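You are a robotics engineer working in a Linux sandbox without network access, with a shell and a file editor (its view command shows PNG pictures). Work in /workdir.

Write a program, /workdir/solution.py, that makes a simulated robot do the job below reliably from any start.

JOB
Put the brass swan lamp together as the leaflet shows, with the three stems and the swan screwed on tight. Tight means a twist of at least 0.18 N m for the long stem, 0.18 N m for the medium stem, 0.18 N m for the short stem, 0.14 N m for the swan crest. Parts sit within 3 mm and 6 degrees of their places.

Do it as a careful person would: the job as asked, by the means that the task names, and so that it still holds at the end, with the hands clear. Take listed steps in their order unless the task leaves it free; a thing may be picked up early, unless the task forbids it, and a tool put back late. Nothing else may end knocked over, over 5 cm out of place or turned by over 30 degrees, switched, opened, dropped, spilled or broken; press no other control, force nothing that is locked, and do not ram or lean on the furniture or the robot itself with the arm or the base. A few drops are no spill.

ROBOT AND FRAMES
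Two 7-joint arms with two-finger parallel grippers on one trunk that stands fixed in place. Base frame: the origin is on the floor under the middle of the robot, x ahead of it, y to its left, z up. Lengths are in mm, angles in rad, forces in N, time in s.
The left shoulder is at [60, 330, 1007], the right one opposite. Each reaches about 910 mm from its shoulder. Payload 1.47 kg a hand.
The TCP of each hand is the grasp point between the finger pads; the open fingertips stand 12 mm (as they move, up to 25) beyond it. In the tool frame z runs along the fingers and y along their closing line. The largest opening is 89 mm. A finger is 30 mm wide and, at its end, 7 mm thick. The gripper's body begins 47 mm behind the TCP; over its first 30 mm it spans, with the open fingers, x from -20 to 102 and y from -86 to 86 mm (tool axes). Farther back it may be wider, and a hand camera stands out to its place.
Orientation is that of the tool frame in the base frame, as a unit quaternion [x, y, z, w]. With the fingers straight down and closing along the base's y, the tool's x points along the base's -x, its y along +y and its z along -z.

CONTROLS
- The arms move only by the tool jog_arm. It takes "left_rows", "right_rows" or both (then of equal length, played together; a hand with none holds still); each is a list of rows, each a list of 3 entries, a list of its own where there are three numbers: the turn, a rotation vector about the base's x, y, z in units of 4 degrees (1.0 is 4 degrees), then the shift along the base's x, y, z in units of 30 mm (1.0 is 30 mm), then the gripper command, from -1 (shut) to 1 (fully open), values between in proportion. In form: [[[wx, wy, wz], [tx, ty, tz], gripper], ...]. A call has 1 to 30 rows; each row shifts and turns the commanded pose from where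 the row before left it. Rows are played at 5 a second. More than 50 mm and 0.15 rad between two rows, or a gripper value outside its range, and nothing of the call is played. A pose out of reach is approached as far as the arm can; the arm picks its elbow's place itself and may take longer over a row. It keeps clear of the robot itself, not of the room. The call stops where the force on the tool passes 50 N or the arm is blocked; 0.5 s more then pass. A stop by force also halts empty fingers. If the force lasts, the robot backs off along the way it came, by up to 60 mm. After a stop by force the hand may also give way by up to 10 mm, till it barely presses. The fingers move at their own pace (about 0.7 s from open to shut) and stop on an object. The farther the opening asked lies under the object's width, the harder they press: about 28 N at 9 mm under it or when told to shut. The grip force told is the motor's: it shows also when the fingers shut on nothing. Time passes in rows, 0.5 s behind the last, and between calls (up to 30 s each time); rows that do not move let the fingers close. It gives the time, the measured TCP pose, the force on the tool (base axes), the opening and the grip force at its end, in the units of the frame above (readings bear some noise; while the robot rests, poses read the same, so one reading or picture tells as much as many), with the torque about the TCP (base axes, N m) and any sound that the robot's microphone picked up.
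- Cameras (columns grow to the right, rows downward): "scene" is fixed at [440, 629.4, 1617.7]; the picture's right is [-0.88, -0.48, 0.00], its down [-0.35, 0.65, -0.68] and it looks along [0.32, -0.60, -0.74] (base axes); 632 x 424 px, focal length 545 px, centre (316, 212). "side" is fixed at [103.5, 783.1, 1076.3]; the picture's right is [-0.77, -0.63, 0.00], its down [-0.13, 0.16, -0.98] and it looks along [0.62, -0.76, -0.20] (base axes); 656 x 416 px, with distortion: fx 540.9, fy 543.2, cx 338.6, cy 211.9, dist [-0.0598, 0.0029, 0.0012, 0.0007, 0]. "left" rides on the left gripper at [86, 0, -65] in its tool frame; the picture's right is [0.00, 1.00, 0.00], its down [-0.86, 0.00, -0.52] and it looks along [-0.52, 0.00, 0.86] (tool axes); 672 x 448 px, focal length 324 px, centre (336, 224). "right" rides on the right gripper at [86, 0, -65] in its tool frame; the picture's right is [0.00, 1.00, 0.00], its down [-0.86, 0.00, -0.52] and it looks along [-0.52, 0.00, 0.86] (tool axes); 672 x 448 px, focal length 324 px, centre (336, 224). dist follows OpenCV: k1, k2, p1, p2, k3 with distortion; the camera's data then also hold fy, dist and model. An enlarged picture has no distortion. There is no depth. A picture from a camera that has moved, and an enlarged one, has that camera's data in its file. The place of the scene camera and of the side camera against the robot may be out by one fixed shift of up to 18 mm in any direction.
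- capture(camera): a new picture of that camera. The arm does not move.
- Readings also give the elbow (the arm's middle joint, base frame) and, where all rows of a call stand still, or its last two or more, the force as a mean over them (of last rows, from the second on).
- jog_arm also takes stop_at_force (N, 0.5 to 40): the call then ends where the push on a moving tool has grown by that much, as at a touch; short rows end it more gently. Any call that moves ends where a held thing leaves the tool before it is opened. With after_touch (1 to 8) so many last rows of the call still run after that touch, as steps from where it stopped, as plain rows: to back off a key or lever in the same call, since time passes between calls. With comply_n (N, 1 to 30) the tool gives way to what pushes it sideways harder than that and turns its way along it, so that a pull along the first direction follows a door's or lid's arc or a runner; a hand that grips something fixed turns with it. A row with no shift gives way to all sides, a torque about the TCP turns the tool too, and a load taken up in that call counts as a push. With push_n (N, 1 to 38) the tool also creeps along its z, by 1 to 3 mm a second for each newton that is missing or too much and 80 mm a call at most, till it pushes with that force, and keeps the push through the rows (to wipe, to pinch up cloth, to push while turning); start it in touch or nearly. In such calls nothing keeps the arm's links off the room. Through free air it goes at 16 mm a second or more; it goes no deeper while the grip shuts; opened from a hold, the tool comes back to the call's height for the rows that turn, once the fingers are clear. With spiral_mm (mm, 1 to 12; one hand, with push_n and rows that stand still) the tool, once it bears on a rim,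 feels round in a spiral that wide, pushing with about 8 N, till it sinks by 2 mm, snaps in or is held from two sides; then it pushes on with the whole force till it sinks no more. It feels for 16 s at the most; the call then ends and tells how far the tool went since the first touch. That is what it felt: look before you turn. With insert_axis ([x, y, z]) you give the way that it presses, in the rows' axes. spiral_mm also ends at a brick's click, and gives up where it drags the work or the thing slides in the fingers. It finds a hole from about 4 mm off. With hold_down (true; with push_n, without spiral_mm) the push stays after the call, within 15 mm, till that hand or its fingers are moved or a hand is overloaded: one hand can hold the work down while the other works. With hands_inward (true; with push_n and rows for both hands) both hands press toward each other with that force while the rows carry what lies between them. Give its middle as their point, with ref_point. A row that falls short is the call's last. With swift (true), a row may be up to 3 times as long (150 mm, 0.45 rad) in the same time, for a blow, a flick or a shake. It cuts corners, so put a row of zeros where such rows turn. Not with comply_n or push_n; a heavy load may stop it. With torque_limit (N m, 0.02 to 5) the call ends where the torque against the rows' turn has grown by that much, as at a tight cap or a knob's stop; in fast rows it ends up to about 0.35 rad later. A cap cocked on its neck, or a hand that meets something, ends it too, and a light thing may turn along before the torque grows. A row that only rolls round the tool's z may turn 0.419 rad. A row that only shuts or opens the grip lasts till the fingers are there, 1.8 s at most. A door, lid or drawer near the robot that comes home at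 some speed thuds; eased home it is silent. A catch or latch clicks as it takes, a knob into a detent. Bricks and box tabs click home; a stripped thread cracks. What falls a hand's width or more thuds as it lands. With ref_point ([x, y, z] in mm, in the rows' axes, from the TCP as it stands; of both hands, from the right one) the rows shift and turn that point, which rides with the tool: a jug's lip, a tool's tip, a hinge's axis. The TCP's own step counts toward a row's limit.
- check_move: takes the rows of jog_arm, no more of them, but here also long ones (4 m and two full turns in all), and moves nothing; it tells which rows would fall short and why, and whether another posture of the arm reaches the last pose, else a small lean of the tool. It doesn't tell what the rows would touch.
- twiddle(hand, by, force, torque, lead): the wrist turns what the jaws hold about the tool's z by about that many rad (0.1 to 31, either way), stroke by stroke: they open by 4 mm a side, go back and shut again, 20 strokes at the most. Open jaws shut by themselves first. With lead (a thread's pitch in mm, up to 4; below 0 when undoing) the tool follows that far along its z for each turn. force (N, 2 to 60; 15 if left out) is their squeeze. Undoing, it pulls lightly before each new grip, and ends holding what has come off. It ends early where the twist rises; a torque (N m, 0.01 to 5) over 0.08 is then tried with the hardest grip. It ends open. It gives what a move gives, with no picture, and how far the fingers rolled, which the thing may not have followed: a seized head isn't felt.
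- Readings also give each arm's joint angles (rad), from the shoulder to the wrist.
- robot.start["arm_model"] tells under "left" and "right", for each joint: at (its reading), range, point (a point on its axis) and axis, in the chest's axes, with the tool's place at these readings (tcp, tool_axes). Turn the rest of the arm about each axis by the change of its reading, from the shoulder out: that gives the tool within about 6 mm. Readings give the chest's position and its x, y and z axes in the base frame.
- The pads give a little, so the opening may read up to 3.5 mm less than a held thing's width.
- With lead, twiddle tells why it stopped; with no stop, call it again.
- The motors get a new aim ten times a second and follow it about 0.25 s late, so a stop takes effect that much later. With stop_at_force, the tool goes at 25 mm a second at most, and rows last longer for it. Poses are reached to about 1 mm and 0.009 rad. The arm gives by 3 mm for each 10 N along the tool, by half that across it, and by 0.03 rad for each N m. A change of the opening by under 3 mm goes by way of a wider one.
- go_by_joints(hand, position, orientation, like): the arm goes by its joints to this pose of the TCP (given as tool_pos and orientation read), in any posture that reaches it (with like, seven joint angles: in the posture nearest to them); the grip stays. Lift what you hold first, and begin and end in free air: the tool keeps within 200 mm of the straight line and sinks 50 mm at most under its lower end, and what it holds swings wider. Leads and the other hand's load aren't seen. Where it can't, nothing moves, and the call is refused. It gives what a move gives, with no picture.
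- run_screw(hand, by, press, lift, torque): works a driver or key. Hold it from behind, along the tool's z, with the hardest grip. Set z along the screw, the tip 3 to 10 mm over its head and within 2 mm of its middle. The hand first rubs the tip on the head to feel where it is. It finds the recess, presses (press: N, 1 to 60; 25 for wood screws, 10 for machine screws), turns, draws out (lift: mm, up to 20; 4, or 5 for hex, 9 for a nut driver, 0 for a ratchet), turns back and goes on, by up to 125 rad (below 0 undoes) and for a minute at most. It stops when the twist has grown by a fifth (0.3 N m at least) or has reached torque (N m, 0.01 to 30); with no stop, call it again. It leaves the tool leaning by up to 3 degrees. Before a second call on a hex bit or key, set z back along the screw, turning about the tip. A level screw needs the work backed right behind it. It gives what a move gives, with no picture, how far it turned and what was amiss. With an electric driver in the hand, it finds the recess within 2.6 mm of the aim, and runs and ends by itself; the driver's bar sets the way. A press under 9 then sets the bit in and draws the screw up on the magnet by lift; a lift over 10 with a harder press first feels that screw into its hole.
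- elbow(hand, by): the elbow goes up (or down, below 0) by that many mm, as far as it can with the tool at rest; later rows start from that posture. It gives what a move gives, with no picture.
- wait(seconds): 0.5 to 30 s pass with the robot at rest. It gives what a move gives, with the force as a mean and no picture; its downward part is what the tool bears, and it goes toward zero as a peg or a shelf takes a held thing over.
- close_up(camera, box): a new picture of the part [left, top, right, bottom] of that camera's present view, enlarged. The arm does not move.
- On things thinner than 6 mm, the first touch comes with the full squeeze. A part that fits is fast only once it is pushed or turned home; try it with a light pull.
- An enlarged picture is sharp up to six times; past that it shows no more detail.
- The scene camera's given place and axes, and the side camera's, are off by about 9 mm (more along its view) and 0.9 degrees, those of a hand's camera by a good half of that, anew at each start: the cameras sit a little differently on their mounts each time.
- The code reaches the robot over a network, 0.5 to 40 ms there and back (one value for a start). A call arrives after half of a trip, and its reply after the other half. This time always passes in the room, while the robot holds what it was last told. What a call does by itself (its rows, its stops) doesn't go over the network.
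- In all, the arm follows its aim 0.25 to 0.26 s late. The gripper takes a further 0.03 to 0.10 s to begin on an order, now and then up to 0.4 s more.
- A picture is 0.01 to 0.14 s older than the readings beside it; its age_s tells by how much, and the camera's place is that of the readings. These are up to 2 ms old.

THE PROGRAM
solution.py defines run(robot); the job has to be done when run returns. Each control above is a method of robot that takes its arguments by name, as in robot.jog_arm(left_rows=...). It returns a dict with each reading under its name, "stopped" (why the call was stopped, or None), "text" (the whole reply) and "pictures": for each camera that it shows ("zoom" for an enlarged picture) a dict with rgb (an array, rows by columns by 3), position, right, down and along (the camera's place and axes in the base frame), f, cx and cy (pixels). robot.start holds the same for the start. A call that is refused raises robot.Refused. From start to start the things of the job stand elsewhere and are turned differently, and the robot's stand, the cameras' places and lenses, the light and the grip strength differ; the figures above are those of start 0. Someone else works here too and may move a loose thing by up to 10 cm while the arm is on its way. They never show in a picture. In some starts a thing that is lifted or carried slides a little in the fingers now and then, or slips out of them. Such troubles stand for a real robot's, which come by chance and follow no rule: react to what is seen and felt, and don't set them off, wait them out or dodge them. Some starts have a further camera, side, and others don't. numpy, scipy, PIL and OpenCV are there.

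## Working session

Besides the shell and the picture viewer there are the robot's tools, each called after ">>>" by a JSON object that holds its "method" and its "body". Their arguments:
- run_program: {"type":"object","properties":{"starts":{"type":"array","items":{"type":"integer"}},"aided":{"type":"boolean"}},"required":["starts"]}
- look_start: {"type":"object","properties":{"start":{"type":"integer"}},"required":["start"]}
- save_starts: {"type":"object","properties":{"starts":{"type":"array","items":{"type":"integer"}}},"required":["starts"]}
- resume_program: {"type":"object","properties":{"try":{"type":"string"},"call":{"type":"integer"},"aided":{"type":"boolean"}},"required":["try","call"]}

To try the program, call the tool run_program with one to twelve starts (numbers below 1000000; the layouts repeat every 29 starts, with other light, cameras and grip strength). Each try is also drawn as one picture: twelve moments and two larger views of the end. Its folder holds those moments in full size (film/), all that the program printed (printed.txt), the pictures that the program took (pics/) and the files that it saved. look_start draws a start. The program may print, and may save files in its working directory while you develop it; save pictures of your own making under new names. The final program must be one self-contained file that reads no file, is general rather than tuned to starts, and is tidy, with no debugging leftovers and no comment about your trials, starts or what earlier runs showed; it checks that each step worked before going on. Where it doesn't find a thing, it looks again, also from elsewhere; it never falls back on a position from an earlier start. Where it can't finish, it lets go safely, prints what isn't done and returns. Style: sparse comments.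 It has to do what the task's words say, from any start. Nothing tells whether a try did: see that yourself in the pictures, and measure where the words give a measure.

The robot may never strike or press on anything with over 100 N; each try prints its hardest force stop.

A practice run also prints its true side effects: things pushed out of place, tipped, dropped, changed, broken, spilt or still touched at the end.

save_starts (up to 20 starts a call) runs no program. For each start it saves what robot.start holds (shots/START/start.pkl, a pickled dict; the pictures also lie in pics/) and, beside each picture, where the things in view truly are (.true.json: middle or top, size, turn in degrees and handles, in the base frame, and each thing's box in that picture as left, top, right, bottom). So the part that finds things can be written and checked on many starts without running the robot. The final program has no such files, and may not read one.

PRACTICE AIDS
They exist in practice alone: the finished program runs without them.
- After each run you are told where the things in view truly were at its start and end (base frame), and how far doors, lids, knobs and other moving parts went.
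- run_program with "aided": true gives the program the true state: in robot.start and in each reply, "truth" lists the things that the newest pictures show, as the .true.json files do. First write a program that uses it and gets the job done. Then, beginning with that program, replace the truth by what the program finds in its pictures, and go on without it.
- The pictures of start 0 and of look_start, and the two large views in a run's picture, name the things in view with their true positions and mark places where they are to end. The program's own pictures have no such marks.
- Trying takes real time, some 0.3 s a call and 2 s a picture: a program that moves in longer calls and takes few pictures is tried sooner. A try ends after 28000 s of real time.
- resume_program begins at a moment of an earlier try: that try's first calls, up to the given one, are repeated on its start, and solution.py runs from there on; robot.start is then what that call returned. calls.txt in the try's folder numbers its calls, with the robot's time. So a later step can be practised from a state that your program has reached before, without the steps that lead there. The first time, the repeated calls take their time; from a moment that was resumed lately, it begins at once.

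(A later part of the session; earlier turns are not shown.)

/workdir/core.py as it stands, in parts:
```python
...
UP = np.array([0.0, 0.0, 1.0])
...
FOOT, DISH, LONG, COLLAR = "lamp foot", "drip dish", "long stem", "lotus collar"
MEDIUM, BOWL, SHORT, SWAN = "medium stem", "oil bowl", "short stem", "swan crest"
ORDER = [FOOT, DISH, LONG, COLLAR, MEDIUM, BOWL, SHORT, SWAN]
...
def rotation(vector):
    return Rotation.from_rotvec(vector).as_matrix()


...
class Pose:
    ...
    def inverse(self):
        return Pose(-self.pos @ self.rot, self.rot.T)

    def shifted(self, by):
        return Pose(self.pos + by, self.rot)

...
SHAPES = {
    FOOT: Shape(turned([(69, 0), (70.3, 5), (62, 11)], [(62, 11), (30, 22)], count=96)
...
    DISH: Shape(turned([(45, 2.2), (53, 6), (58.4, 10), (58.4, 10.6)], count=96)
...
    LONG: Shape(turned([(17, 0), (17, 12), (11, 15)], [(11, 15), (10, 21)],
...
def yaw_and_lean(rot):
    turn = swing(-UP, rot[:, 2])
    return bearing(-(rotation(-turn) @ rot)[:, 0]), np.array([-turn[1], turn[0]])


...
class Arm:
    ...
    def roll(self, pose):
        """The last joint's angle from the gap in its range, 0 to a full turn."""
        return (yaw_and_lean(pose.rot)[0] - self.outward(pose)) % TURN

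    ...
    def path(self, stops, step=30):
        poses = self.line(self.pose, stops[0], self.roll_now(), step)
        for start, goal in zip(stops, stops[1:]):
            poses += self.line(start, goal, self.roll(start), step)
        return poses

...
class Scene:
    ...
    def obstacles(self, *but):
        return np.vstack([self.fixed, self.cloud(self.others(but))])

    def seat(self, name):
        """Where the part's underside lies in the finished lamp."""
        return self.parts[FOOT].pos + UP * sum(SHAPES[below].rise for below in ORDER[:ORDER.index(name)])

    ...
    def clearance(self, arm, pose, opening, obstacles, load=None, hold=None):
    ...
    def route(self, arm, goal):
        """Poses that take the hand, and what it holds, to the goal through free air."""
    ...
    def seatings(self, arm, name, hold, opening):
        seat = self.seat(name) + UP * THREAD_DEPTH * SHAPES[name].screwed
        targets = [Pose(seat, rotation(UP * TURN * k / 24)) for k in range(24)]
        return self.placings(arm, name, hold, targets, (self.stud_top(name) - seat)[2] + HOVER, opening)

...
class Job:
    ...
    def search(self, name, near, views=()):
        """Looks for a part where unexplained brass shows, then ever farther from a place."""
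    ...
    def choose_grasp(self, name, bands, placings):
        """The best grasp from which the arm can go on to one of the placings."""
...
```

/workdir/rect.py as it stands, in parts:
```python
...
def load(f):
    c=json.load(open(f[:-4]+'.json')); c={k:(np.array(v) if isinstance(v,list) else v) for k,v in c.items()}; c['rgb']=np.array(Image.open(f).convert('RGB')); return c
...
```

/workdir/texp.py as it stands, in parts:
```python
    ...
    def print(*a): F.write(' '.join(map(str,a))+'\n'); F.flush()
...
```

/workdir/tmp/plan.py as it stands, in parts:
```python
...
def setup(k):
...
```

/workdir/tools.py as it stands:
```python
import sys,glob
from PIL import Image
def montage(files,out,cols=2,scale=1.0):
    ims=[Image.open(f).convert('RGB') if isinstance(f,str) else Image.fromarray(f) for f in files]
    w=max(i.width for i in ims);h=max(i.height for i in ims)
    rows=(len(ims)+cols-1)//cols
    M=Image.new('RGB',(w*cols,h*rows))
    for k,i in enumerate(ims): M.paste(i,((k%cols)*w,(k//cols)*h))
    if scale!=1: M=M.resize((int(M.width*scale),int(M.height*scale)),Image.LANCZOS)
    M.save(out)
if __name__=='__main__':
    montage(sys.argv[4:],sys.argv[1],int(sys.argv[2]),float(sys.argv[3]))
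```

```bash
cd /workdir && for n in 748 758 764 774 777 782 803; do echo $n; cat runs/027_start111/pics/${n}_zoom.json | tr -d '\n ' | cut -c1-400; echo; done; cat > tmp/l24.py <<'E'
from dev import *
LAY=pickle.load(open('tmp/layouts.pkl','rb'))
for n,t in LAY[24].items(): print(n,t['centre'],t['yaw'])
E
./py tmp/l24.py; cat py; cat dev.py | head -80
```

```text
748
{"position":[808.7,-8.2,926.4],"right":[0.5175,-0.8557,0.0022],"down":[-0.8555,-0.5173,0.0237],"along":[-0.0192,-0.0142,-0.9997],"f":563.0,"cx":348.2,"cy":59.0,"age_s":0.013}

758
{"position":[514.2,-146.2,992.5],"right":[-0.9963,-0.0861,0.0011],"down":[-0.0731,0.8528,0.5171],"along":[-0.0454,0.5151,-0.8559],"f":550.2,"cx":337.7,"cy":305.5,"age_s":0.044}

764
{"position":[406.9,-44.1,990.7],"right":[0.088,0.9961,0.0056],"down":[0.8504,-0.078,0.5202],"along":[0.5186,-0.041,-0.854],"f":548.1,"cx":344.5,"cy":297.5,"age_s":0.027}

774
{"position":[578.6,-8.7,930.7],"right":[0.5027,-0.8645,0.0034],"down":[-0.7439,-0.4307,0.5109],"along":[-0.4402,-0.2593,-0.8596],"f":776.8,"cx":298.9,"cy":218.0,"age_s":0.026}

777
{"position":[577.5,-7.9,850.4],"right":[0.503,-0.8643,0.0028],"down":[-0.7437,-0.4311,0.511],"along":[-0.4404,-0.2591,-0.8596],"f":620.8,"cx":273.8,"cy":19.1,"age_s":0.039}

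782
{"position":[577.5,-8.7,876.0],"right":[0.5026,-0.8645,0.0029],"down":[-0.7438,-0.4308,0.511],"along":[-0.4404,-0.259,-0.8596],"f":623.4,"cx":272.5,"cy":17.3,"age_s":0.044}

803
{"position":[577.5,-8.8,876.0],"right":[0.5026,-0.8645,0.0029],"down":[-0.7438,-0.4308,0.511],"along":[-0.4404,-0.2591,-0.8596],"f":620.8,"cx":284.3,"cy":19.1,"age_s":0.025}

lamp foot [625.0, 64.0, 789.0] 90.0
drip dish [676.0, 211.0, 767.0] -89.0
lotus collar [540.0, 299.0, 764.0] -89.0
five-spout oil bowl [676.0, -159.0, 769.0] -89.0
long stem [468.0, 101.0, 806.0] 125.0
medium stem [618.0, -277.0, 801.0] -75.0
short stem [493.0, 7.0, 779.0] 161.0
swan crest [775.0, -28.0, 785.0] -149.0
green felt board [614.0, 30.0, 753.0] -89.0
#!/bin/bash
cd /workdir; OMP_NUM_THREADS=1 OPENBLAS_NUM_THREADS=1 PYTHONPATH=$PYTHONPATH:/workdir exec python3 "$@"
import pickle,sys,time
sys.path.insert(0,'/workdir')
from core import *
from tools import montage
np.set_printoptions(precision=2,suppress=True,linewidth=200)
def tpose(t):
    n=t['name'].replace('five-spout ','')
    R=rotation(UP*np.radians(t['yaw']))
    p=np.array(t['centre'],float); p[2]=t['foot_top_z'][0]
    return n,Pose(p,R)
def truths(T): return {n:p for n,p in map(tpose,T.values()) if n in SHAPES}
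def mkview(l,mounts=None):
    return View(l['pic'],l['h'],mounts[l['h']] if mounts else Pose(np.zeros(3)),Pose(l['pos'],l['rot']).apply(box_corners(hand_boxes(l['opening'])[:6])))
def overlay(view,items,S=1,edges=None,gamma=0.7):
    im=(255*(np.clip(view.rgb,0,255)/255)**gamma).astype(np.uint8)
    im[view.open<1]=im[view.open<1]//2+np.uint8([0,0,60])
    im=cv2.resize(im,None,fx=S,fy=S,interpolation=cv2.INTER_CUBIC)
    for sh,p in items:
        if not view.frames(p.apply(sh.cloud)): continue
        pts,_=outline(view,[p.apply(q) for q in sh.pieces])
        if sh.hole is not None: pts=np.vstack([pts,p.apply(sh.hole)[::2]])
        for u in view.project(pts): cv2.circle(im,tuple(np.clip(((u+.5)*S-.5)*16,-1e6,1e6).astype(int).tolist()),16,(255,0,0),-1,cv2.LINE_AA,4)
    return im
def loadlog(d):
    st,L=pickle.load(open(f'runs/{d}/log.pkl','rb'))
    for c,k,r in L:
        for p in r['pictures'].values(): p['rgb']=cv2.imdecode(p['rgb'],1)
    return st,L
class Replay:
    """serves the logged replies in order"""
    Refused=type('Refused',(Exception,),{})
    def __init__(s,d,stop=None):
        s.start,s.L=loadlog(d); s.i=0; s.stop=stop or len(s.L)
    def __getattr__(s,c):
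        def f(**k):
            if s.i>=s.stop: raise StopIteration
            if c=='go_by_joints' and s.L[s.i][0]!=c: raise s.Refused('x')
            if c=='check_move' and s.L[s.i][0]!=c: return dict(text='',pictures={})
            while s.L[s.i][0]=='check_move' and c!='check_move': s.i+=1
            cc,kk,r=s.L[s.i]; s.i+=1
            assert cc==c or {c,cc}=={'capture','close_up'},(s.i,c,cc)
            return r
        return f
def survey_views(d):
    st,L=loadlog(d); V=[]; last=st
    for c,k,r in L:
        if 'left_tool_pos' in r: last=r
        if r['pictures']:
            h=k['camera']; P=Pose(last[h+'_tool_pos'],Rotation.from_quat(last[h+'_orientation']).as_matrix())
            V.append(mkview(dict(pic=list(r['pictures'].values())[0],h=h,pos=P.pos,rot=P.rot,opening=last[h+'_opening'])))
        if len(V)==20: return V

import re
def run_mounts(d):
    l=[x for x in open(f'runs/{d}/notes.txt') if 'calibrate False' in x][-1]
    a=[np.array(x.split(),float) for x in re.findall(r'\[([-\d. ]+ [-\d. ]+)\]',l)]
    return {h:Pose(a[2*i],rotation(np.radians(a[2*i+1]))) for i,h in enumerate(HANDS)}
def log_views(d,calls):
    """views (and truth then) of the last pictures at or before the given calls"""
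    st,L=pickle.load(open(f'runs/{d}/log.pkl','rb')); M=run_mounts(d); last=st; T={}; out={}; cur=None
    for i,(c,k,r) in enumerate(L):
        if 'left_tool_pos' in r: last=r
        for t in r.get('truth',[]): T[t['name']]=t
        if r['pictures']: cur=(k,r,last,dict(T))
        if i+1 in calls:
            k,r,la,TT=cur; h=k['camera']; p=dict(list(r['pictures'].values())[0]); p['rgb']=cv2.imdecode(p['rgb'],1)
            P=Pose(la[h+'_tool_pos'],Rotation.from_quat(la[h+'_orientation']).as_matrix())
            v=mkview(dict(pic=p,h=h,pos=P.pos,rot=P.rot,opening=la[h+'_opening']),M); v.tool=P; v.T=TT; out[i+1]=v
    return [out[c] for c in calls]
def noted(d,call,word):
    for l in open(f'runs/{d}/notes.txt'):
        if l.startswith(f'[{call}] {word}'):
            m=re.search(r'<\[([^\]]*)\] tilt \S+ yaw (\S+)>',l); return Pose(np.array(m[1].split(),float),rotation(UP*np.radians(float(m[2]))))
def maskim(v): return np.uint8(np.dstack([v.brass,v.brass*0.8+0.3*v.felt,0.4*v.wood+0.3*(1-v.open)]).clip(0,1)*255)
```

View /workdir/runs/027_start111/pics/782_zoom.png

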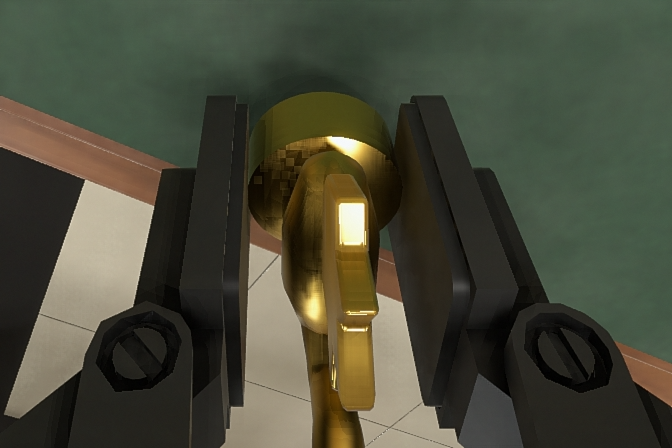

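```bash
cd /workdir && cat build.sh final.py ed.py && cat > tmp/r111.py <<'E'
import sys; sys.path.insert(0,'tmp')
from plan import *
job=setup(24); sc=job.scene
sc.parts[FOOT]=Pose([592,66,758.])
for n in ORDER[1:-1]: sc.parts[n]=Pose(sc.seat(n)); sc.built.append(n)
sc.parts[SWAN]=Pose([503,-52,758.],rotation(UP*np.radians(-149)))
arm=job.arms[0]
def put(arm,pose,opening=None):
    s=dict(job.link.state); s[f'{arm.name}_tool_pos']=list(pose.pos); s[f'{arm.name}_orientation']=list(Rotation.from_matrix(pose.rot).as_quat())
    j=list(s[f'{arm.name}_joint angles']); j[6]=(arm.roll(pose)-np.pi)*arm.side; s[f'{arm.name}_joint angles']=j
    if opening is not None: s[f'{arm.name}_opening']=opening
    job.link.state=s
g=job.choose_grasp(SWAN,SHAPES[SWAN].bands[:1],sc.seatings)
print(g.arm.name,g.pose.pos,yaw_and_lean(g.pose.rot),g.arm.roll(g.pose))
arm=g.arm
put(arm,g.pose.shifted(UP*25),g.band.width); arm.asked=0; arm.load=SWAN; arm.hold=g.pose.inverse()@sc.parts[SWAN]; arm.grasp=g
for bowl in np.arange(0,1.3,0.2):
  sc.parts[BOWL].rot=rotation(UP*bowl)
  for pose,above,out in itertools.islice(sc.seatings(arm,SWAN,arm.hold,g.opening),3):
    ob=sc.obstacles(SWAN)
    try: r=len(sc.route(arm,above))
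    except Trouble as e: r=e
    print(bowl,above.pos,arm.roll(above),r,[round(sc.clearance(arm,arm.pose.shifted(UP*h),arm.opening,ob,SWAN,arm.hold)) for h in range(0,300,20)],sc.clearance(arm,above,arm.opening,ob,SWAN,arm.hold))
E
./py tmp/r111.py
```

```text
#!/bin/bash
# usage: build.sh [extra files...]
cd /workdir; cat src/[a-e]_*.py "$@" > solution.py; cat src/[a-e]_*.py > core.py; python3 -m py_compile solution.py
import glob,re,ast
s=''.join(open(f).read() for f in sorted(glob.glob('/workdir/src/[a-e]_*.py')))
s=s.replace('def note(*a):\n    pass\n\n\n','')
s=''.join(l for l in s.splitlines(True) if not l.lstrip().startswith('note('))
s=re.sub(r'\n+(# -{64} )',r'\n\n\n\1',s)
open('/workdir/solution.py','w').write(s)
t=ast.parse(s)
words=re.findall(r'\w+',s)
names={n.name for n in ast.walk(t) if isinstance(n,(ast.FunctionDef,ast.ClassDef))}|{n.id for n in ast.walk(t) if isinstance(n,ast.Name) and isinstance(n.ctx,ast.Store)}|{n.attr for n in ast.walk(t) if isinstance(n,ast.Attribute) and isinstance(n.ctx,ast.Store)}
print('unused',[n for n in names if words.count(n)<2])
for f in ast.walk(t):
    if isinstance(f,ast.FunctionDef):
        st={n.id for n in ast.walk(f) if isinstance(n,ast.Name) and isinstance(n.ctx,ast.Store)}|{a.arg for a in f.args.args}
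        ld={n.id for n in ast.walk(f) if isinstance(n,ast.Name) and isinstance(n.ctx,ast.Load)}
        if st-ld-{'_','self'}: print('unused local',f.name,st-ld-{'_','self'})
for i,l in enumerate(s.split('\n')):
    if len(l)>120: print(i+1,len(l),l)
print(len(s.split('\n')),'lines')
def sub(f,a,b,n=1):
    f='/workdir/src/'+{'a':'a_models','b':'b_vision','c':'c_arm','d':'d_plan','e':'e_job'}[f]+'.py'
    s=open(f).read(); assert s.count(a)>=1,(f,a)
    assert n==0 or s.count(a)==1,('many',a)
    open(f,'w').write(s.replace(a,b))
def between(f,a,b,new):
    f='/workdir/src/'+{'a':'a_models','b':'b_vision','c':'c_arm','d':'d_plan','e':'e_job'}[f]+'.py'
    s=open(f).read(); i=s.index(a); j=s.index(b,i); open(f,'w').write(s[:i]+new+s[j:])
left [503.   -52.   783.82] (-2.600540585471551, array([0., 0.])) 4.394255616899651
0.0 [ 592.     66.   1057.82] 3.0787054117131514 the left arm has no free way [23, 23, 21, 4, 3, 3, 6, 24, 38, 45, 59, 73, 77, 77, 94] 14.0
0.0 [ 592.     66.   1057.82] 3.3405047995123005 the left arm has no free way [23, 23, 21, 4, 3, 3, 6, 24, 38, 45, 59, 73, 77, 77, 94] 14.0
0.0 [ 592.     66.   1057.82] 2.816906023914002 the left arm has no free way [23, 23, 21, 4, 3, 3, 6, 24, 38, 45, 59, 73, 77, 77, 94] 14.0
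0.2 [ 592.     66.   1057.82] 3.0787054117131514 the left arm has no free way [23, 23, 22, 5, 5, 5, 7, 25, 38, 45, 59, 73, 73, 74, 94] 14.0
0.2 [ 592.     66.   1057.82] 3.3405047995123005 the left arm has no free way [23, 23, 22, 5, 5, 5, 7, 25, 38, 45, 59, 73, 73, 74, 94] 14.0
0.2 [ 592.     66.   1057.82] 2.816906023914002 the left arm has no free way [23, 23, 22, 5, 5, 5, 7, 25, 38, 45, 59, 73, 73, 74, 94] 14.0
0.4 [ 592.     66.   1057.82] 3.0787054117131514 the left arm has no free way [23, 23, 21, 4, 4, 4, 6, 25, 38, 45, 59, 67, 67, 74, 94] 14.0
0.4 [ 592.     66.   1057.82] 3.3405047995123005 the left arm has no free way [23, 23, 21, 4, 4, 4, 6, 25, 38, 45, 59, 67, 67, 74, 94] 14.0
0.4 [ 592.     66.   1057.82] 2.816906023914002 the left arm has no free way [23, 23, 21, 4, 4, 4, 6, 25, 38, 45, 59, 67, 67, 74, 94] 14.0
0.6000000000000001 [ 592.     66.   1057.82] 3.0787054117131514 the left arm has no free way [23, 23, 21, 4, 4, 4, 7, 25, 38, 45, 59, 65, 65, 74, 94] 14.0
0.6000000000000001 [ 592.     66.   1057.82] 3.3405047995123005 the left arm has no free way [23, 23, 21, 4, 4, 4, 7, 25, 38, 45, 59, 65, 65, 74, 94] 14.0
0.6000000000000001 [ 592.     66.   1057.82] 2.816906023914002 the left arm has no free way [23, 23, 21, 4, 4, 4, 7, 25, 38, 45, 59, 65, 65, 74, 94] 14.0
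0.8 [ 592.     66.   1057.82] 3.0787054117131514 the left arm has no free way [23, 23, 17, 5, 4, 4, 7, 25, 38, 45, 59, 67, 67, 74, 94] 14.0
0.8 [ 592.     66.   1057.82] 3.3405047995123005 the left arm has no free way [23, 23, 17, 5, 4, 4, 7, 25, 38, 45, 59, 67, 67, 74, 94] 14.0
0.8 [ 592.     66.   1057.82] 2.816906023914002 the left arm has no free way [23, 23, 17, 5, 4, 4, 7, 25, 38, 45, 59, 67, 67, 74, 94] 14.0
1.0 [ 592.     66.   1057.82] 3.0787054117131514 the left arm has no free way [23, 23, 17, 5, -2, -2, 4, 24, 38, 45, 59, 72, 72, 74, 94] 14.0
1.0 [ 592.     66.   1057.82] 3.3405047995123005 the left arm has no free way [23, 23, 17, 5, -2, -2, 4, 24, 38, 45, 59, 72, 72, 74, 94] 14.0
1.0 [ 592.     66.   1057.82] 2.816906023914002 the left arm has no free way [23, 23, 17, 5, -2, -2, 4, 24, 38, 45, 59, 72, 72, 74, 94] 14.0
1.2000000000000002 [ 592.     66.   1057.82] 3.0787054117131514 the left arm has no free way [23, 23, 21, 4, 0, 0, 4, 24, 38, 45, 59, 73, 77, 77, 94] 14.0
1.2000000000000002 [ 592.     66.   1057.82] 3.3405047995123005 the left arm has no free way [23, 23, 21, 4, 0, 0, 4, 24, 38, 45, 59, 73, 77, 77, 94] 14.0
1.2000000000000002 [ 592.     66.   1057.82] 2.816906023914002 the left arm has no free way [23, 23, 21, 4, 0, 0, 4, 24, 38, 45, 59, 73, 77, 77, 94] 14.0
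```

```bash
cd /workdir && cat tmp/plan2.py; sed -n 1,207p src/a_models.py
```

```text
from tmp.plan import *
rng=np.random.default_rng(int(sys.argv[1])); t0=time.time(); cnt={}
while time.time()-t0<480:
    k=int(rng.integers(29)); job=setup(k); sc=job.scene
    for _ in range(2): sc.parts[FOOT]=Pose(job.best_site()[1])
    n=str(rng.choice(ORDER[1:]+[SWAN]*3+[SHORT]))
    for m in ORDER[1:ORDER.index(n)]: sc.parts[m]=Pose(sc.seat(m)); sc.built.append(m)
    lying=SHAPES[n].screwed and rng.random()<0.5
    taken=sc.footprints(n)
    while True:
        xy=sc.board.apply([*(rng.uniform(-1,1,2)*sc.half),0])[:2]
        if rng.random()<0.3: xy=sc.parts[FOOT].pos[:2]+heading(rng.uniform(0,7))[:2]*rng.uniform(85,160)
        p=lay(n,xy,rng.uniform(0,TURN),lying); c=p.apply(SHAPES[n].cloud)[::5,:2]
        if sc.inset(np.r_[xy,758])>0 and np.linalg.norm(c[:,None]-taken[None,:,:2],axis=2).min()>3: break
    sc.parts[n]=p; h,g=how(job,n); cnt[h]=cnt.get(h,0)+1
    if h=='NONE': print(k,n,'lying' if lying else 'up',xy.round(),'from lamp',(xy-sc.parts[FOOT].pos[:2]).round(),'reach',np.round(job.distances(np.r_[xy,0])),'dir',round(np.degrees(bearing(p.rot[:,2 if lying else 0]))),flush=True)
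print(cnt)
"""Assembles the brass swan lamp.

The hand cameras are calibrated on the parts themselves. Parts are found by
fitting their outlines, set on the stud below by sight and feel, and screwed
down to a measured twist. Lengths are in mm, angles in rad.
"""
import collections
import contextlib
import copy
import itertools

import cv2
import numpy as np
from scipy.spatial.transform import Rotation

UP = np.array([0.0, 0.0, 1.0])
TURN = 2 * np.pi
HANDS = ["left", "right"]

FOOT, DISH, LONG, COLLAR = "lamp foot", "drip dish", "long stem", "lotus collar"
MEDIUM, BOWL, SHORT, SWAN = "medium stem", "oil bowl", "short stem", "swan crest"
ORDER = [FOOT, DISH, LONG, COLLAR, MEDIUM, BOWL, SHORT, SWAN]

STUD_RADIUS, HOLE_RADIUS = 3.6, 4.35
PITCH, THREAD_DEPTH = 1.25, 5.0


class Trouble(Exception):
    """A step did not work; the scene has to be looked at again."""


# ---------------------------------------------------------------- geometry

def norm(v):
    return float(np.linalg.norm(v))


def unit(v):
    return np.asarray(v, float) / max(norm(v), 1e-9)


def wrap(angle, period=TURN):
    return (angle + period / 2) % period - period / 2


def rotation(vector):
    return Rotation.from_rotvec(vector).as_matrix()


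def rotvec(matrix):
    return Rotation.from_matrix(matrix).as_rotvec()


def heading(angle):
    return np.array([np.cos(angle), np.sin(angle), 0.0])


def bearing(v):
    return float(np.arctan2(v[1], v[0]))


def swing(a, b):
    """Rotation vector of the shortest turn from unit vector a to b."""
    axis = np.cross(a, b)
    return unit(axis) * np.arctan2(norm(axis), a @ b)


class Pose:
    def __init__(self, pos, rot=None):
        self.pos = np.array(pos, float)
        self.rot = np.eye(3) if rot is None else rot

    def __matmul__(self, other):
        return Pose(self.apply(other.pos), self.rot @ other.rot)

    def apply(self, points):
        return np.asarray(points, float) @ self.rot.T + self.pos

    def inverse(self):
        return Pose(-self.pos @ self.rot, self.rot.T)

    def shifted(self, by):
        return Pose(self.pos + by, self.rot)

    @property
    def tilt(self):
        return norm(swing(UP, self.rot[:, 2]))


def levelled(pose, height):
    """The pose stood upright at this height."""
    return Pose([*pose.pos[:2], height], rotation(swing(pose.rot[:, 2], UP)) @ pose.rot)


# ---------------------------------------------------------------- the parts

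def ring(radius, z, count=48):
    a = np.arange(count) * TURN / count
    radius *= 1 + (np.pi / count) ** 2 / 3
    return np.c_[radius * np.cos(a), radius * np.sin(a), np.full(count, float(z))]


def turned(*profiles, count=48):
    """One convex piece for each convex list of (radius, height)."""
    return [np.vstack([ring(r, z, count) for r, z in profile]) for profile in profiles]


def stud(low, high):
    return turned([(STUD_RADIUS, low), (STUD_RADIUS, high - 1.8), (2.7, high)], count=24)


def ball(centre, radius):
    return np.vstack([ring(np.sin(a), np.cos(a), 14) for a in np.linspace(0.1, np.pi - 0.1, 8)]) * radius + centre


def around(piece, times):
    return [piece @ rotation(UP * TURN * k / times).T for k in range(times)]


def swan_pieces():
    neck = [(10.5, 27), (15, 34), (11, 44), (12.3, 48.7), (15, 50.3), (19, 49.7)]
    body = [(-17.5, -3), (-15, 2.3), (-3.8, 8.7), (3, 10), (9.5, 8.5), (15.3, 3), (13.7, -3.3), (8, -7.5),
            (-3, -10), (-13, -8.2)]
    tail = [[(-26.3, 38), (-20, 27), (-12, 23.8), (-3.8, 31.5), (-6, 40), (-17, 43.4)],
            [(-22.7, 49.3), (-21.6, 35), (-10, 44.2)], [(-12.3, 53.3), (-20, 43), (-9, 41)],
            [(-3.7, 46.6), (-16, 45.1), (-7.5, 35.7)]]
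    joints = [ball([x, 0, z], 3.25) for x, z in neck] + [ball([25.6, 0, 46.1], 0.4)]
    slices = np.linspace(-1.4, 1.4, 9)
    return (turned([(13.4, 0), (13.4, 12), (7, 16)])
            + [np.array([(x * np.cos(a), 7.5 * np.sin(a), 23 + z * np.cos(a)) for x, z in body for a in slices])]
            + [np.vstack(pair) for pair in zip(joints, joints[1:])]
            + [np.array([(x, y, z) for x, z in feather for y in (-1.6, 1.6)]) for feather in tail])


# A stretch of a part that the fingers can hold: its width and its lower and upper height.
Band = collections.namedtuple("Band", "width low high")


class Shape:
    """A part in its own frame: the origin is the middle of its underside."""

    def __init__(self, pieces, rise=0, bands=(), hole=False, screwed=False):
        self.pieces = pieces
        self.rise = rise  # height of the face that carries the next part
        self.bands = [Band(*band) for band in bands]  # all but the first serve only to move the part aside
        self.hole = ring(HOLE_RADIUS, rise, 40) if hole else None
        self.screwed = screwed
        inner = np.vstack([p + (p.mean(0) - p) * [k, k, m] for k in (0, .25, .5, .75) for m in (k, 1) for p in pieces])
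        self.cloud = inner[np.unique(np.round(inner / 5), axis=0, return_index=True)[1]]
        self.height = inner[:, 2].max()
        self.radius = np.hypot(inner[:, 0], inner[:, 1]).max()
        self.middle = UP * self.cloud[:, 2].mean()

    def solids(self, pose):
        return [pose.apply(piece) for piece in self.pieces]

    def resting(self, spot, rot):
        """The pose in which the part, turned so, rests on the spot."""
        return Pose(spot - rot @ self.middle * [1, 1, 0] - UP * (self.cloud @ rot[2]).min(), rot)


SHAPES = {
    FOOT: Shape(turned([(69, 0), (70.3, 5), (62, 11)], [(62, 11), (30, 22)], count=96)
                + turned([(30, 22), (18, 30)], [(18, 30), (20, 33), (19, 35)]) + stud(35, 62), 35, [(7.2, 37, 60)]),
    DISH: Shape(turned([(45, 2.2), (53, 6), (58.4, 10), (58.4, 10.6)], count=96)
                + turned([(13, 0), (13, 17), (12, 18)]), 18, [(26, 2.5, 18)], hole=True),
    LONG: Shape(turned([(17, 0), (17, 12), (11, 15)], [(11, 15), (10, 21)],
                       [(10, 21), (15.7, 29), (17.3, 35.5), (14.8, 44), (9.5, 52)], [(9.5, 52), (9, 60)],
                       [(9, 60), (15, 64), (15, 75)]) + stud(75, 96),
                75, [(30, 64, 75), (34, 32, 39), (34, 0, 12)], screwed=True),
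    COLLAR: Shape(turned([(8, 0), (23.5, 2), (23.5, 10), (8, 12)], count=24)
                  + around(turned([(11.2, 2), (11.2, 10)], count=24)[0] + [15.25, 0, 0], 12),
                  12, [(48, 0, 10)], hole=True),
    MEDIUM: Shape(turned([(14, 0), (14, 12), (9, 15)], [(9, 15), (8, 24)], [(8, 24), (12.5, 29), (8, 34)],
                         [(8, 34), (8, 42)], [(8, 42), (14, 46), (14, 55)]) + stud(55, 86),
                  55, [(28, 46, 55), (28, 0, 12)], screwed=True),
    BOWL: Shape(turned([(24, 0), (34.7, 4), (44.5, 16.3)], count=60) + turned([(13, 4), (13, 21), (12, 22)])
                + around(np.array([(0, -56, 16.5), (13.2, -43, 16.3), (-13.2, -43, 16.3), (0, -35, 5)]), 5),
                22, [(26, 5.5, 22)], hole=True),
    SHORT: Shape(turned([(13, 0), (13, 12), (8, 15)], [(8, 15), (7, 22)], [(7, 22), (11, 26), (11, 34)])
                 + stud(34, 43), 34, [(22, 26, 34), (26, 0, 12)], screwed=True),
    SWAN: Shape(swan_pieces(), 54, [(27, 0, 12), (15, 19, 27)], screwed=True),
}


def finger_reach(opening):
    """How far the fingertips stand beyond the TCP."""
    return float(np.interp(opening, [0, 20, 35, 50, 70, 89], [24.6, 25.1, 24.5, 22.9, 18.5, 12.1]))


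def hand_boxes(opening):
    """The hand as boxes (low corner, high corner) in the tool frame; the first six are the fingers."""
    half, tip = opening / 2, finger_reach(opening)
    boxes = []
    for wide, thick, back, front in ((15, 7.5, tip - 13, tip), (15, 15, tip - 40, tip - 11), (19, 42, -60, tip - 34)):
        boxes += [[(-wide, half, back), (wide, half + thick, front)],
                  [(-wide, -half - thick, back), (wide, -half, front)]]
    boxes += [[(-20, -62, -80), (20, 62, -47)], [(-40, -55, -150), (40, 55, -77)],
              [(66, -18, -88), (103, 18, -47)], [(30, -8, -118), (80, 8, -66)],
              [(-68, -25, -170), (0, 25, -115)], [(-46, -46, -300), (46, 46, -150)]]
    return np.array(boxes, float)


def box_corners(boxes):
    pick = np.array(list(itertools.product((0, 1), repeat=3)))
    return boxes[:, pick, np.arange(3)]
```

```bash
cd /workdir && python3 - <<'E'
import json,glob,re
fs=sorted(glob.glob('runs/027_start109/pics/*.json'),key=lambda f:int(re.search(r'/(\d+)_[a-z]+\.json',f)[1]))
print(len(fs))
for f in fs[20:100]:
    j=json.load(open(f)); print(f.split('/')[-1],j['position'],j['along'])
E
grep -n "close_up\|capture" runs/027_start109/calls.txt | sed -n 55,80p | tr '\n' ';'
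```

```text
325
066_right.json [539.2, -154.2, 1054.0] [-0.0026, 0.1395, -0.9902]
069_right.json [569.3, -295.2, 1114.8] [0.001, 0.5196, -0.8545]
073_right.json [560.0, -465.7, 1114.3] [-0.0016, 0.5204, -0.8539]
076_right.json [627.4, -608.8, 1113.5] [-0.2229, 0.4681, -0.8551]
082_right.json [716.3, -160.1, 985.3] [-0.1946, 0.4797, -0.8555]
087_right.json [647.9, 15.3, 981.3] [0.2003, -0.4773, -0.8556]
094_right.json [766.5, -49.7, 929.7] [-0.5002, -0.1245, -0.857]
098_right.json [766.5, -49.4, 888.7] [-0.4998, -0.1247, -0.8572]
111_right.json [606.1, -181.9, 982.7] [-0.2214, 0.4666, -0.8563]
116_right.json [527.4, -12.5, 982.5] [0.219, -0.4682, -0.8561]
123_zoom.json [609.6, -12.7, 958.1] [0.518, 0.493, -0.699]
129_zoom.json [707.9, 256.0, 958.7] [0.0939, -0.7052, -0.7028]
136_zoom.json [811.3, 73.9, 893.2] [-0.5002, 0.1437, -0.8539]
139_left.json [810.4, 74.2, 852.4] [-0.5003, 0.1437, -0.8539]
143_left.json [810.5, 73.9, 877.0] [-0.5004, 0.1435, -0.8538]
149_left.json [641.2, -139.0, 929.1] [-0.4493, 0.2589, -0.855]
151_left.json [641.2, -139.0, 929.1] [-0.4492, 0.2589, -0.8551]
167_zoom.json [431.9, 9.5, 961.6] [0.6109, -0.48, -0.6296]
173_zoom.json [640.8, -253.5, 961.6] [-0.3253, 0.7108, -0.6237]
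181_zoom.json [612.9, 40.5, 1041.5] [0.6895, 0.2837, -0.6663]
187_zoom.json [687.2, 301.7, 1041.9] [0.4532, -0.5928, -0.6658]
193_zoom.json [849.8, 114.1, 985.8] [-0.1485, 0.0485, -0.9877]
196_zoom.json [871.1, 108.5, 930.7] [-0.1486, 0.0484, -0.9877]
201_zoom.json [870.7, 108.2, 954.3] [-0.1497, 0.0487, -0.9875]
206_zoom.json [604.5, -132.7, 1008.5] [-0.1178, 0.1113, -0.9868]
208_left.json [604.5, -132.6, 1008.6] [-0.1178, 0.1112, -0.9868]
222_zoom.json [639.7, -253.7, 985.4] [-0.3266, 0.7075, -0.6267]
227_zoom.json [497.0, 60.0, 985.0] [0.3218, -0.7064, -0.6305]
232_right.json [483.9, -75.1, 1029.8] [0.505, -0.1248, -0.854]
280_zoom.json [495.9, 60.4, 979.1] [0.3257, -0.7099, -0.6244]
285_zoom.json [639.3, -255.0, 979.2] [-0.3247, 0.7071, -0.6281]
292_zoom.json [569.8, 98.8, 975.2] [0.1315, 0.5026, -0.8544]
296_zoom.json [615.7, 279.9, 975.5] [-0.1312, -0.5004, -0.8557]
304_zoom.json [677.6, 166.2, 879.4] [-0.5042, 0.1356, -0.8529]
307_zoom.json [677.5, 166.6, 849.1] [-0.5043, 0.1356, -0.8529]
311_zoom.json [677.6, 166.4, 873.8] [-0.5045, 0.136, -0.8526]
317_zoom.json [628.3, -158.4, 1013.0] [-0.3632, 0.3677, -0.856]
319_left.json [628.2, -158.4, 1013.0] [-0.3633, 0.3678, -0.856]
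333_zoom.json [639.9, -252.0, 1055.2] [-0.3257, 0.7074, -0.6273]
337_zoom.json [497.4, 58.3, 1055.2] [0.3211, -0.7063, -0.6308]
344_zoom.json [465.3, -69.9, 1003.6] [0.2986, 0.4205, -0.8567]
349_zoom.json [614.6, -3.1, 1002.8] [-0.5169, 0.038, -0.8552]
358_zoom.json [488.4, 83.0, 954.1] [0.2003, -0.4765, -0.856]
362_zoom.json [487.9, 83.3, 883.4] [0.2003, -0.4766, -0.856]
366_zoom.json [488.3, 83.9, 908.2] [0.2004, -0.4765, -0.856]
377_zoom.json [616.5, -4.7, 1001.9] [-0.5208, 0.0383, -0.8528]
382_zoom.json [467.9, -72.3, 1002.8] [0.2987, 0.4202, -0.8569]
386_left.json [450.9, -96.8, 1113.1] [0.2937, 0.4221, -0.8577]
390_left.json [592.7, 104.5, 1111.4] [-0.2994, -0.4258, -0.8538]
397_right.json [574.6, -155.3, 1112.8] [-0.2735, 0.44, -0.8554]
402_right.json [445.3, 53.2, 1112.6] [0.2736, -0.4374, -0.8566]
408_left.json [567.0, 208.5, 1113.3] [-0.2376, -0.4602, -0.8554]
412_left.json [453.2, -10.1, 1113.6] [0.2353, 0.4606, -0.8559]
419_right.json [538.8, -26.7, 1111.3] [0.5032, -0.1089, -0.8573]
424_right.json [604.0, -158.3, 1111.3] [0.2386, 0.4559, -0.8575]
430_left.json [569.6, 16.7, 1113.3] [0.3792, 0.3513, -0.856]
436_left.json [649.1, 222.1, 1113.8] [0.0469, -0.5146, -0.8562]
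442_right.json [542.7, -319.7, 1113.8] [-0.1464, 0.4966, -0.8555]
446_right.json [473.9, -82.7, 1110.1] [0.1401, -0.5031, -0.8527]
452_left.json [488.9, 128.2, 1110.9] [0.0913, 0.5056, -0.8579]
457_left.json [532.9, 370.9, 1113.6] [-0.0934, -0.5129, -0.8534]
461_left.json [509.1, 285.0, 1112.0] [-0.1842, -0.4814, -0.8569]
465_left.json [420.0, 57.3, 1112.5] [0.1929, 0.4795, -0.8561]
471_right.json [685.4, -323.5, 1112.0] [-0.1144, 0.5026, -0.8569]
475_right.json [634.1, -81.0, 1111.9] [0.1028, -0.5077, -0.8554]
482_left.json [642.9, 125.8, 1111.8] [0.0759, 0.5118, -0.8557]
486_left.json [681.3, 369.3, 1112.1] [-0.0713, -0.5099, -0.8573]
492_right.json [480.3, 47.5, 1077.7] [0.7738, -0.2351, -0.588]
497_right.json [626.3, -344.5, 1077.6] [0.434, 0.6839, -0.5864]
504_left.json [486.7, -19.8, 1076.9] [0.7608, 0.2767, -0.587]
509_left.json [611.3, 378.6, 1077.0] [0.4694, -0.6631, -0.5831]
515_right.json [655.4, -367.6, 1104.8] [0.4355, 0.4641, -0.7713]
520_right.json [611.9, -100.0, 1104.8] [0.5638, -0.2946, -0.7716]
524_right.json [512.5, -227.4, 1112.9] [-0.0274, -0.5155, -0.8565]
529_right.json [502.0, -476.1, 1112.4] [0.023, 0.5166, -0.8559]
533_right.json [449.0, -512.5, 1111.6] [0.0776, 0.5159, -0.8531]
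537_right.json [489.2, -269.1, 1112.6] [-0.0732, -0.5106, -0.8567]
543_left.json [618.4, 131.7, 1105.1] [0.5479, 0.3259, -0.7705]
548_left.json [648.4, 401.3, 1104.6] [0.4614, -0.4393, -0.7707]
555_right.json [662.4, -229.1, 1113.2] [-0.0226, -0.5145, -0.8572]
292:292 445.5 s close_up;296:296 452.8 s close_up;303:303 465.3 s close_up;307:307 470.9 s close_up;316:316 492.4 s close_up;319:319 497.5 s close_up;323:323 500.9 s close_up;334:334 517.4 s close_up;338:338 523.0 s close_up;342:342 526.0 s capture;346:346 533.4 s capture;353:353 544.3 s capture;357:357 551.8 s capture;363:363 562.1 s capture;367:367 569.5 s capture;373:373 582.4 s capture;378:378 593.4 s capture;384:384 604.5 s capture;389:389 613.9 s capture;395:395 622.3 s capture;399:399 629.8 s capture;405:405 640.2 s capture;409:409 647.8 s capture;413:413 650.5 s capture;417:417 657.9 s capture;423:423 667.4 s capture;
```

```bash
cd /workdir && sed -n 316,336p runs/027_start109/calls.txt; cat > tmp/m.py <<'E'
from dev import *
ims=[cv2.resize(cv2.imread(f'runs/027_start109/pics/{n}.png'),(560,400)) for n in ('362_zoom','366_zoom','377_zoom','386_left')]
cv2.imwrite('tmp/o.png',np.vstack([np.hstack(ims[:2]),np.hstack(ims[2:])]))
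E
./py tmp/m.py; grep -h "slipped out" runs/0{1,2}*/printed.txt | sort | uniq -c; for d in runs/0{1,2}*; do grep -l "stem slipped out\|crest slipped out" $d/printed.txt; done 2>/dev/null | tr '\n' ' '; ls -d runs/0{1,2}* | cut -c6-8 | uniq -c | tr '\n' ' '
```

```text
316 492.4 s close_up
317 496.5 s jog_arm
318 497.5 s wait
319 497.5 s close_up
320 498.6 s jog_arm
321 499.9 s jog_arm
322 500.9 s wait
323 500.9 s close_up
324 501.0 s check_move
325 501.4 s check_move
326 503.7 s jog_arm
327 504.8 s jog_arm
328 506.7 s jog_arm
329 507.2 s check_move
330 511.7 s jog_arm
331 512.1 s check_move
332 516.4 s jog_arm
333 517.4 s wait
334 517.4 s close_up
335 517.9 s check_move
336 522.0 s jog_arm
      8 Trying again: the drip dish slipped out of the fingers.
      7 Trying again: the long stem slipped out of the fingers.
     13 Trying again: the lotus collar slipped out of the fingers.
      3 Trying again: the medium stem slipped out of the fingers.
      9 Trying again: the oil bowl slipped out of the fingers.
      5 Trying again: the short stem slipped out of the fingers.
runs/016_start3/printed.txt runs/023_start35/printed.txt runs/026_start58/printed.txt runs/026_start61/printed.txt runs/026_start64/printed.txt runs/026_start66/printed.txt runs/026_start70/printed.txt runs/026_start73/printed.txt runs/026_start77/printed.txt runs/026_start80/printed.txt runs/026_start84/printed.txt runs/027_start109/printed.txt       2 010       1 011       1 012       1 013       1 014       2 015       4 016       1 017       1 018       4 019       1 020       1 021       8 022      12 023      12 024       1 025      10 026      12 027 
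```

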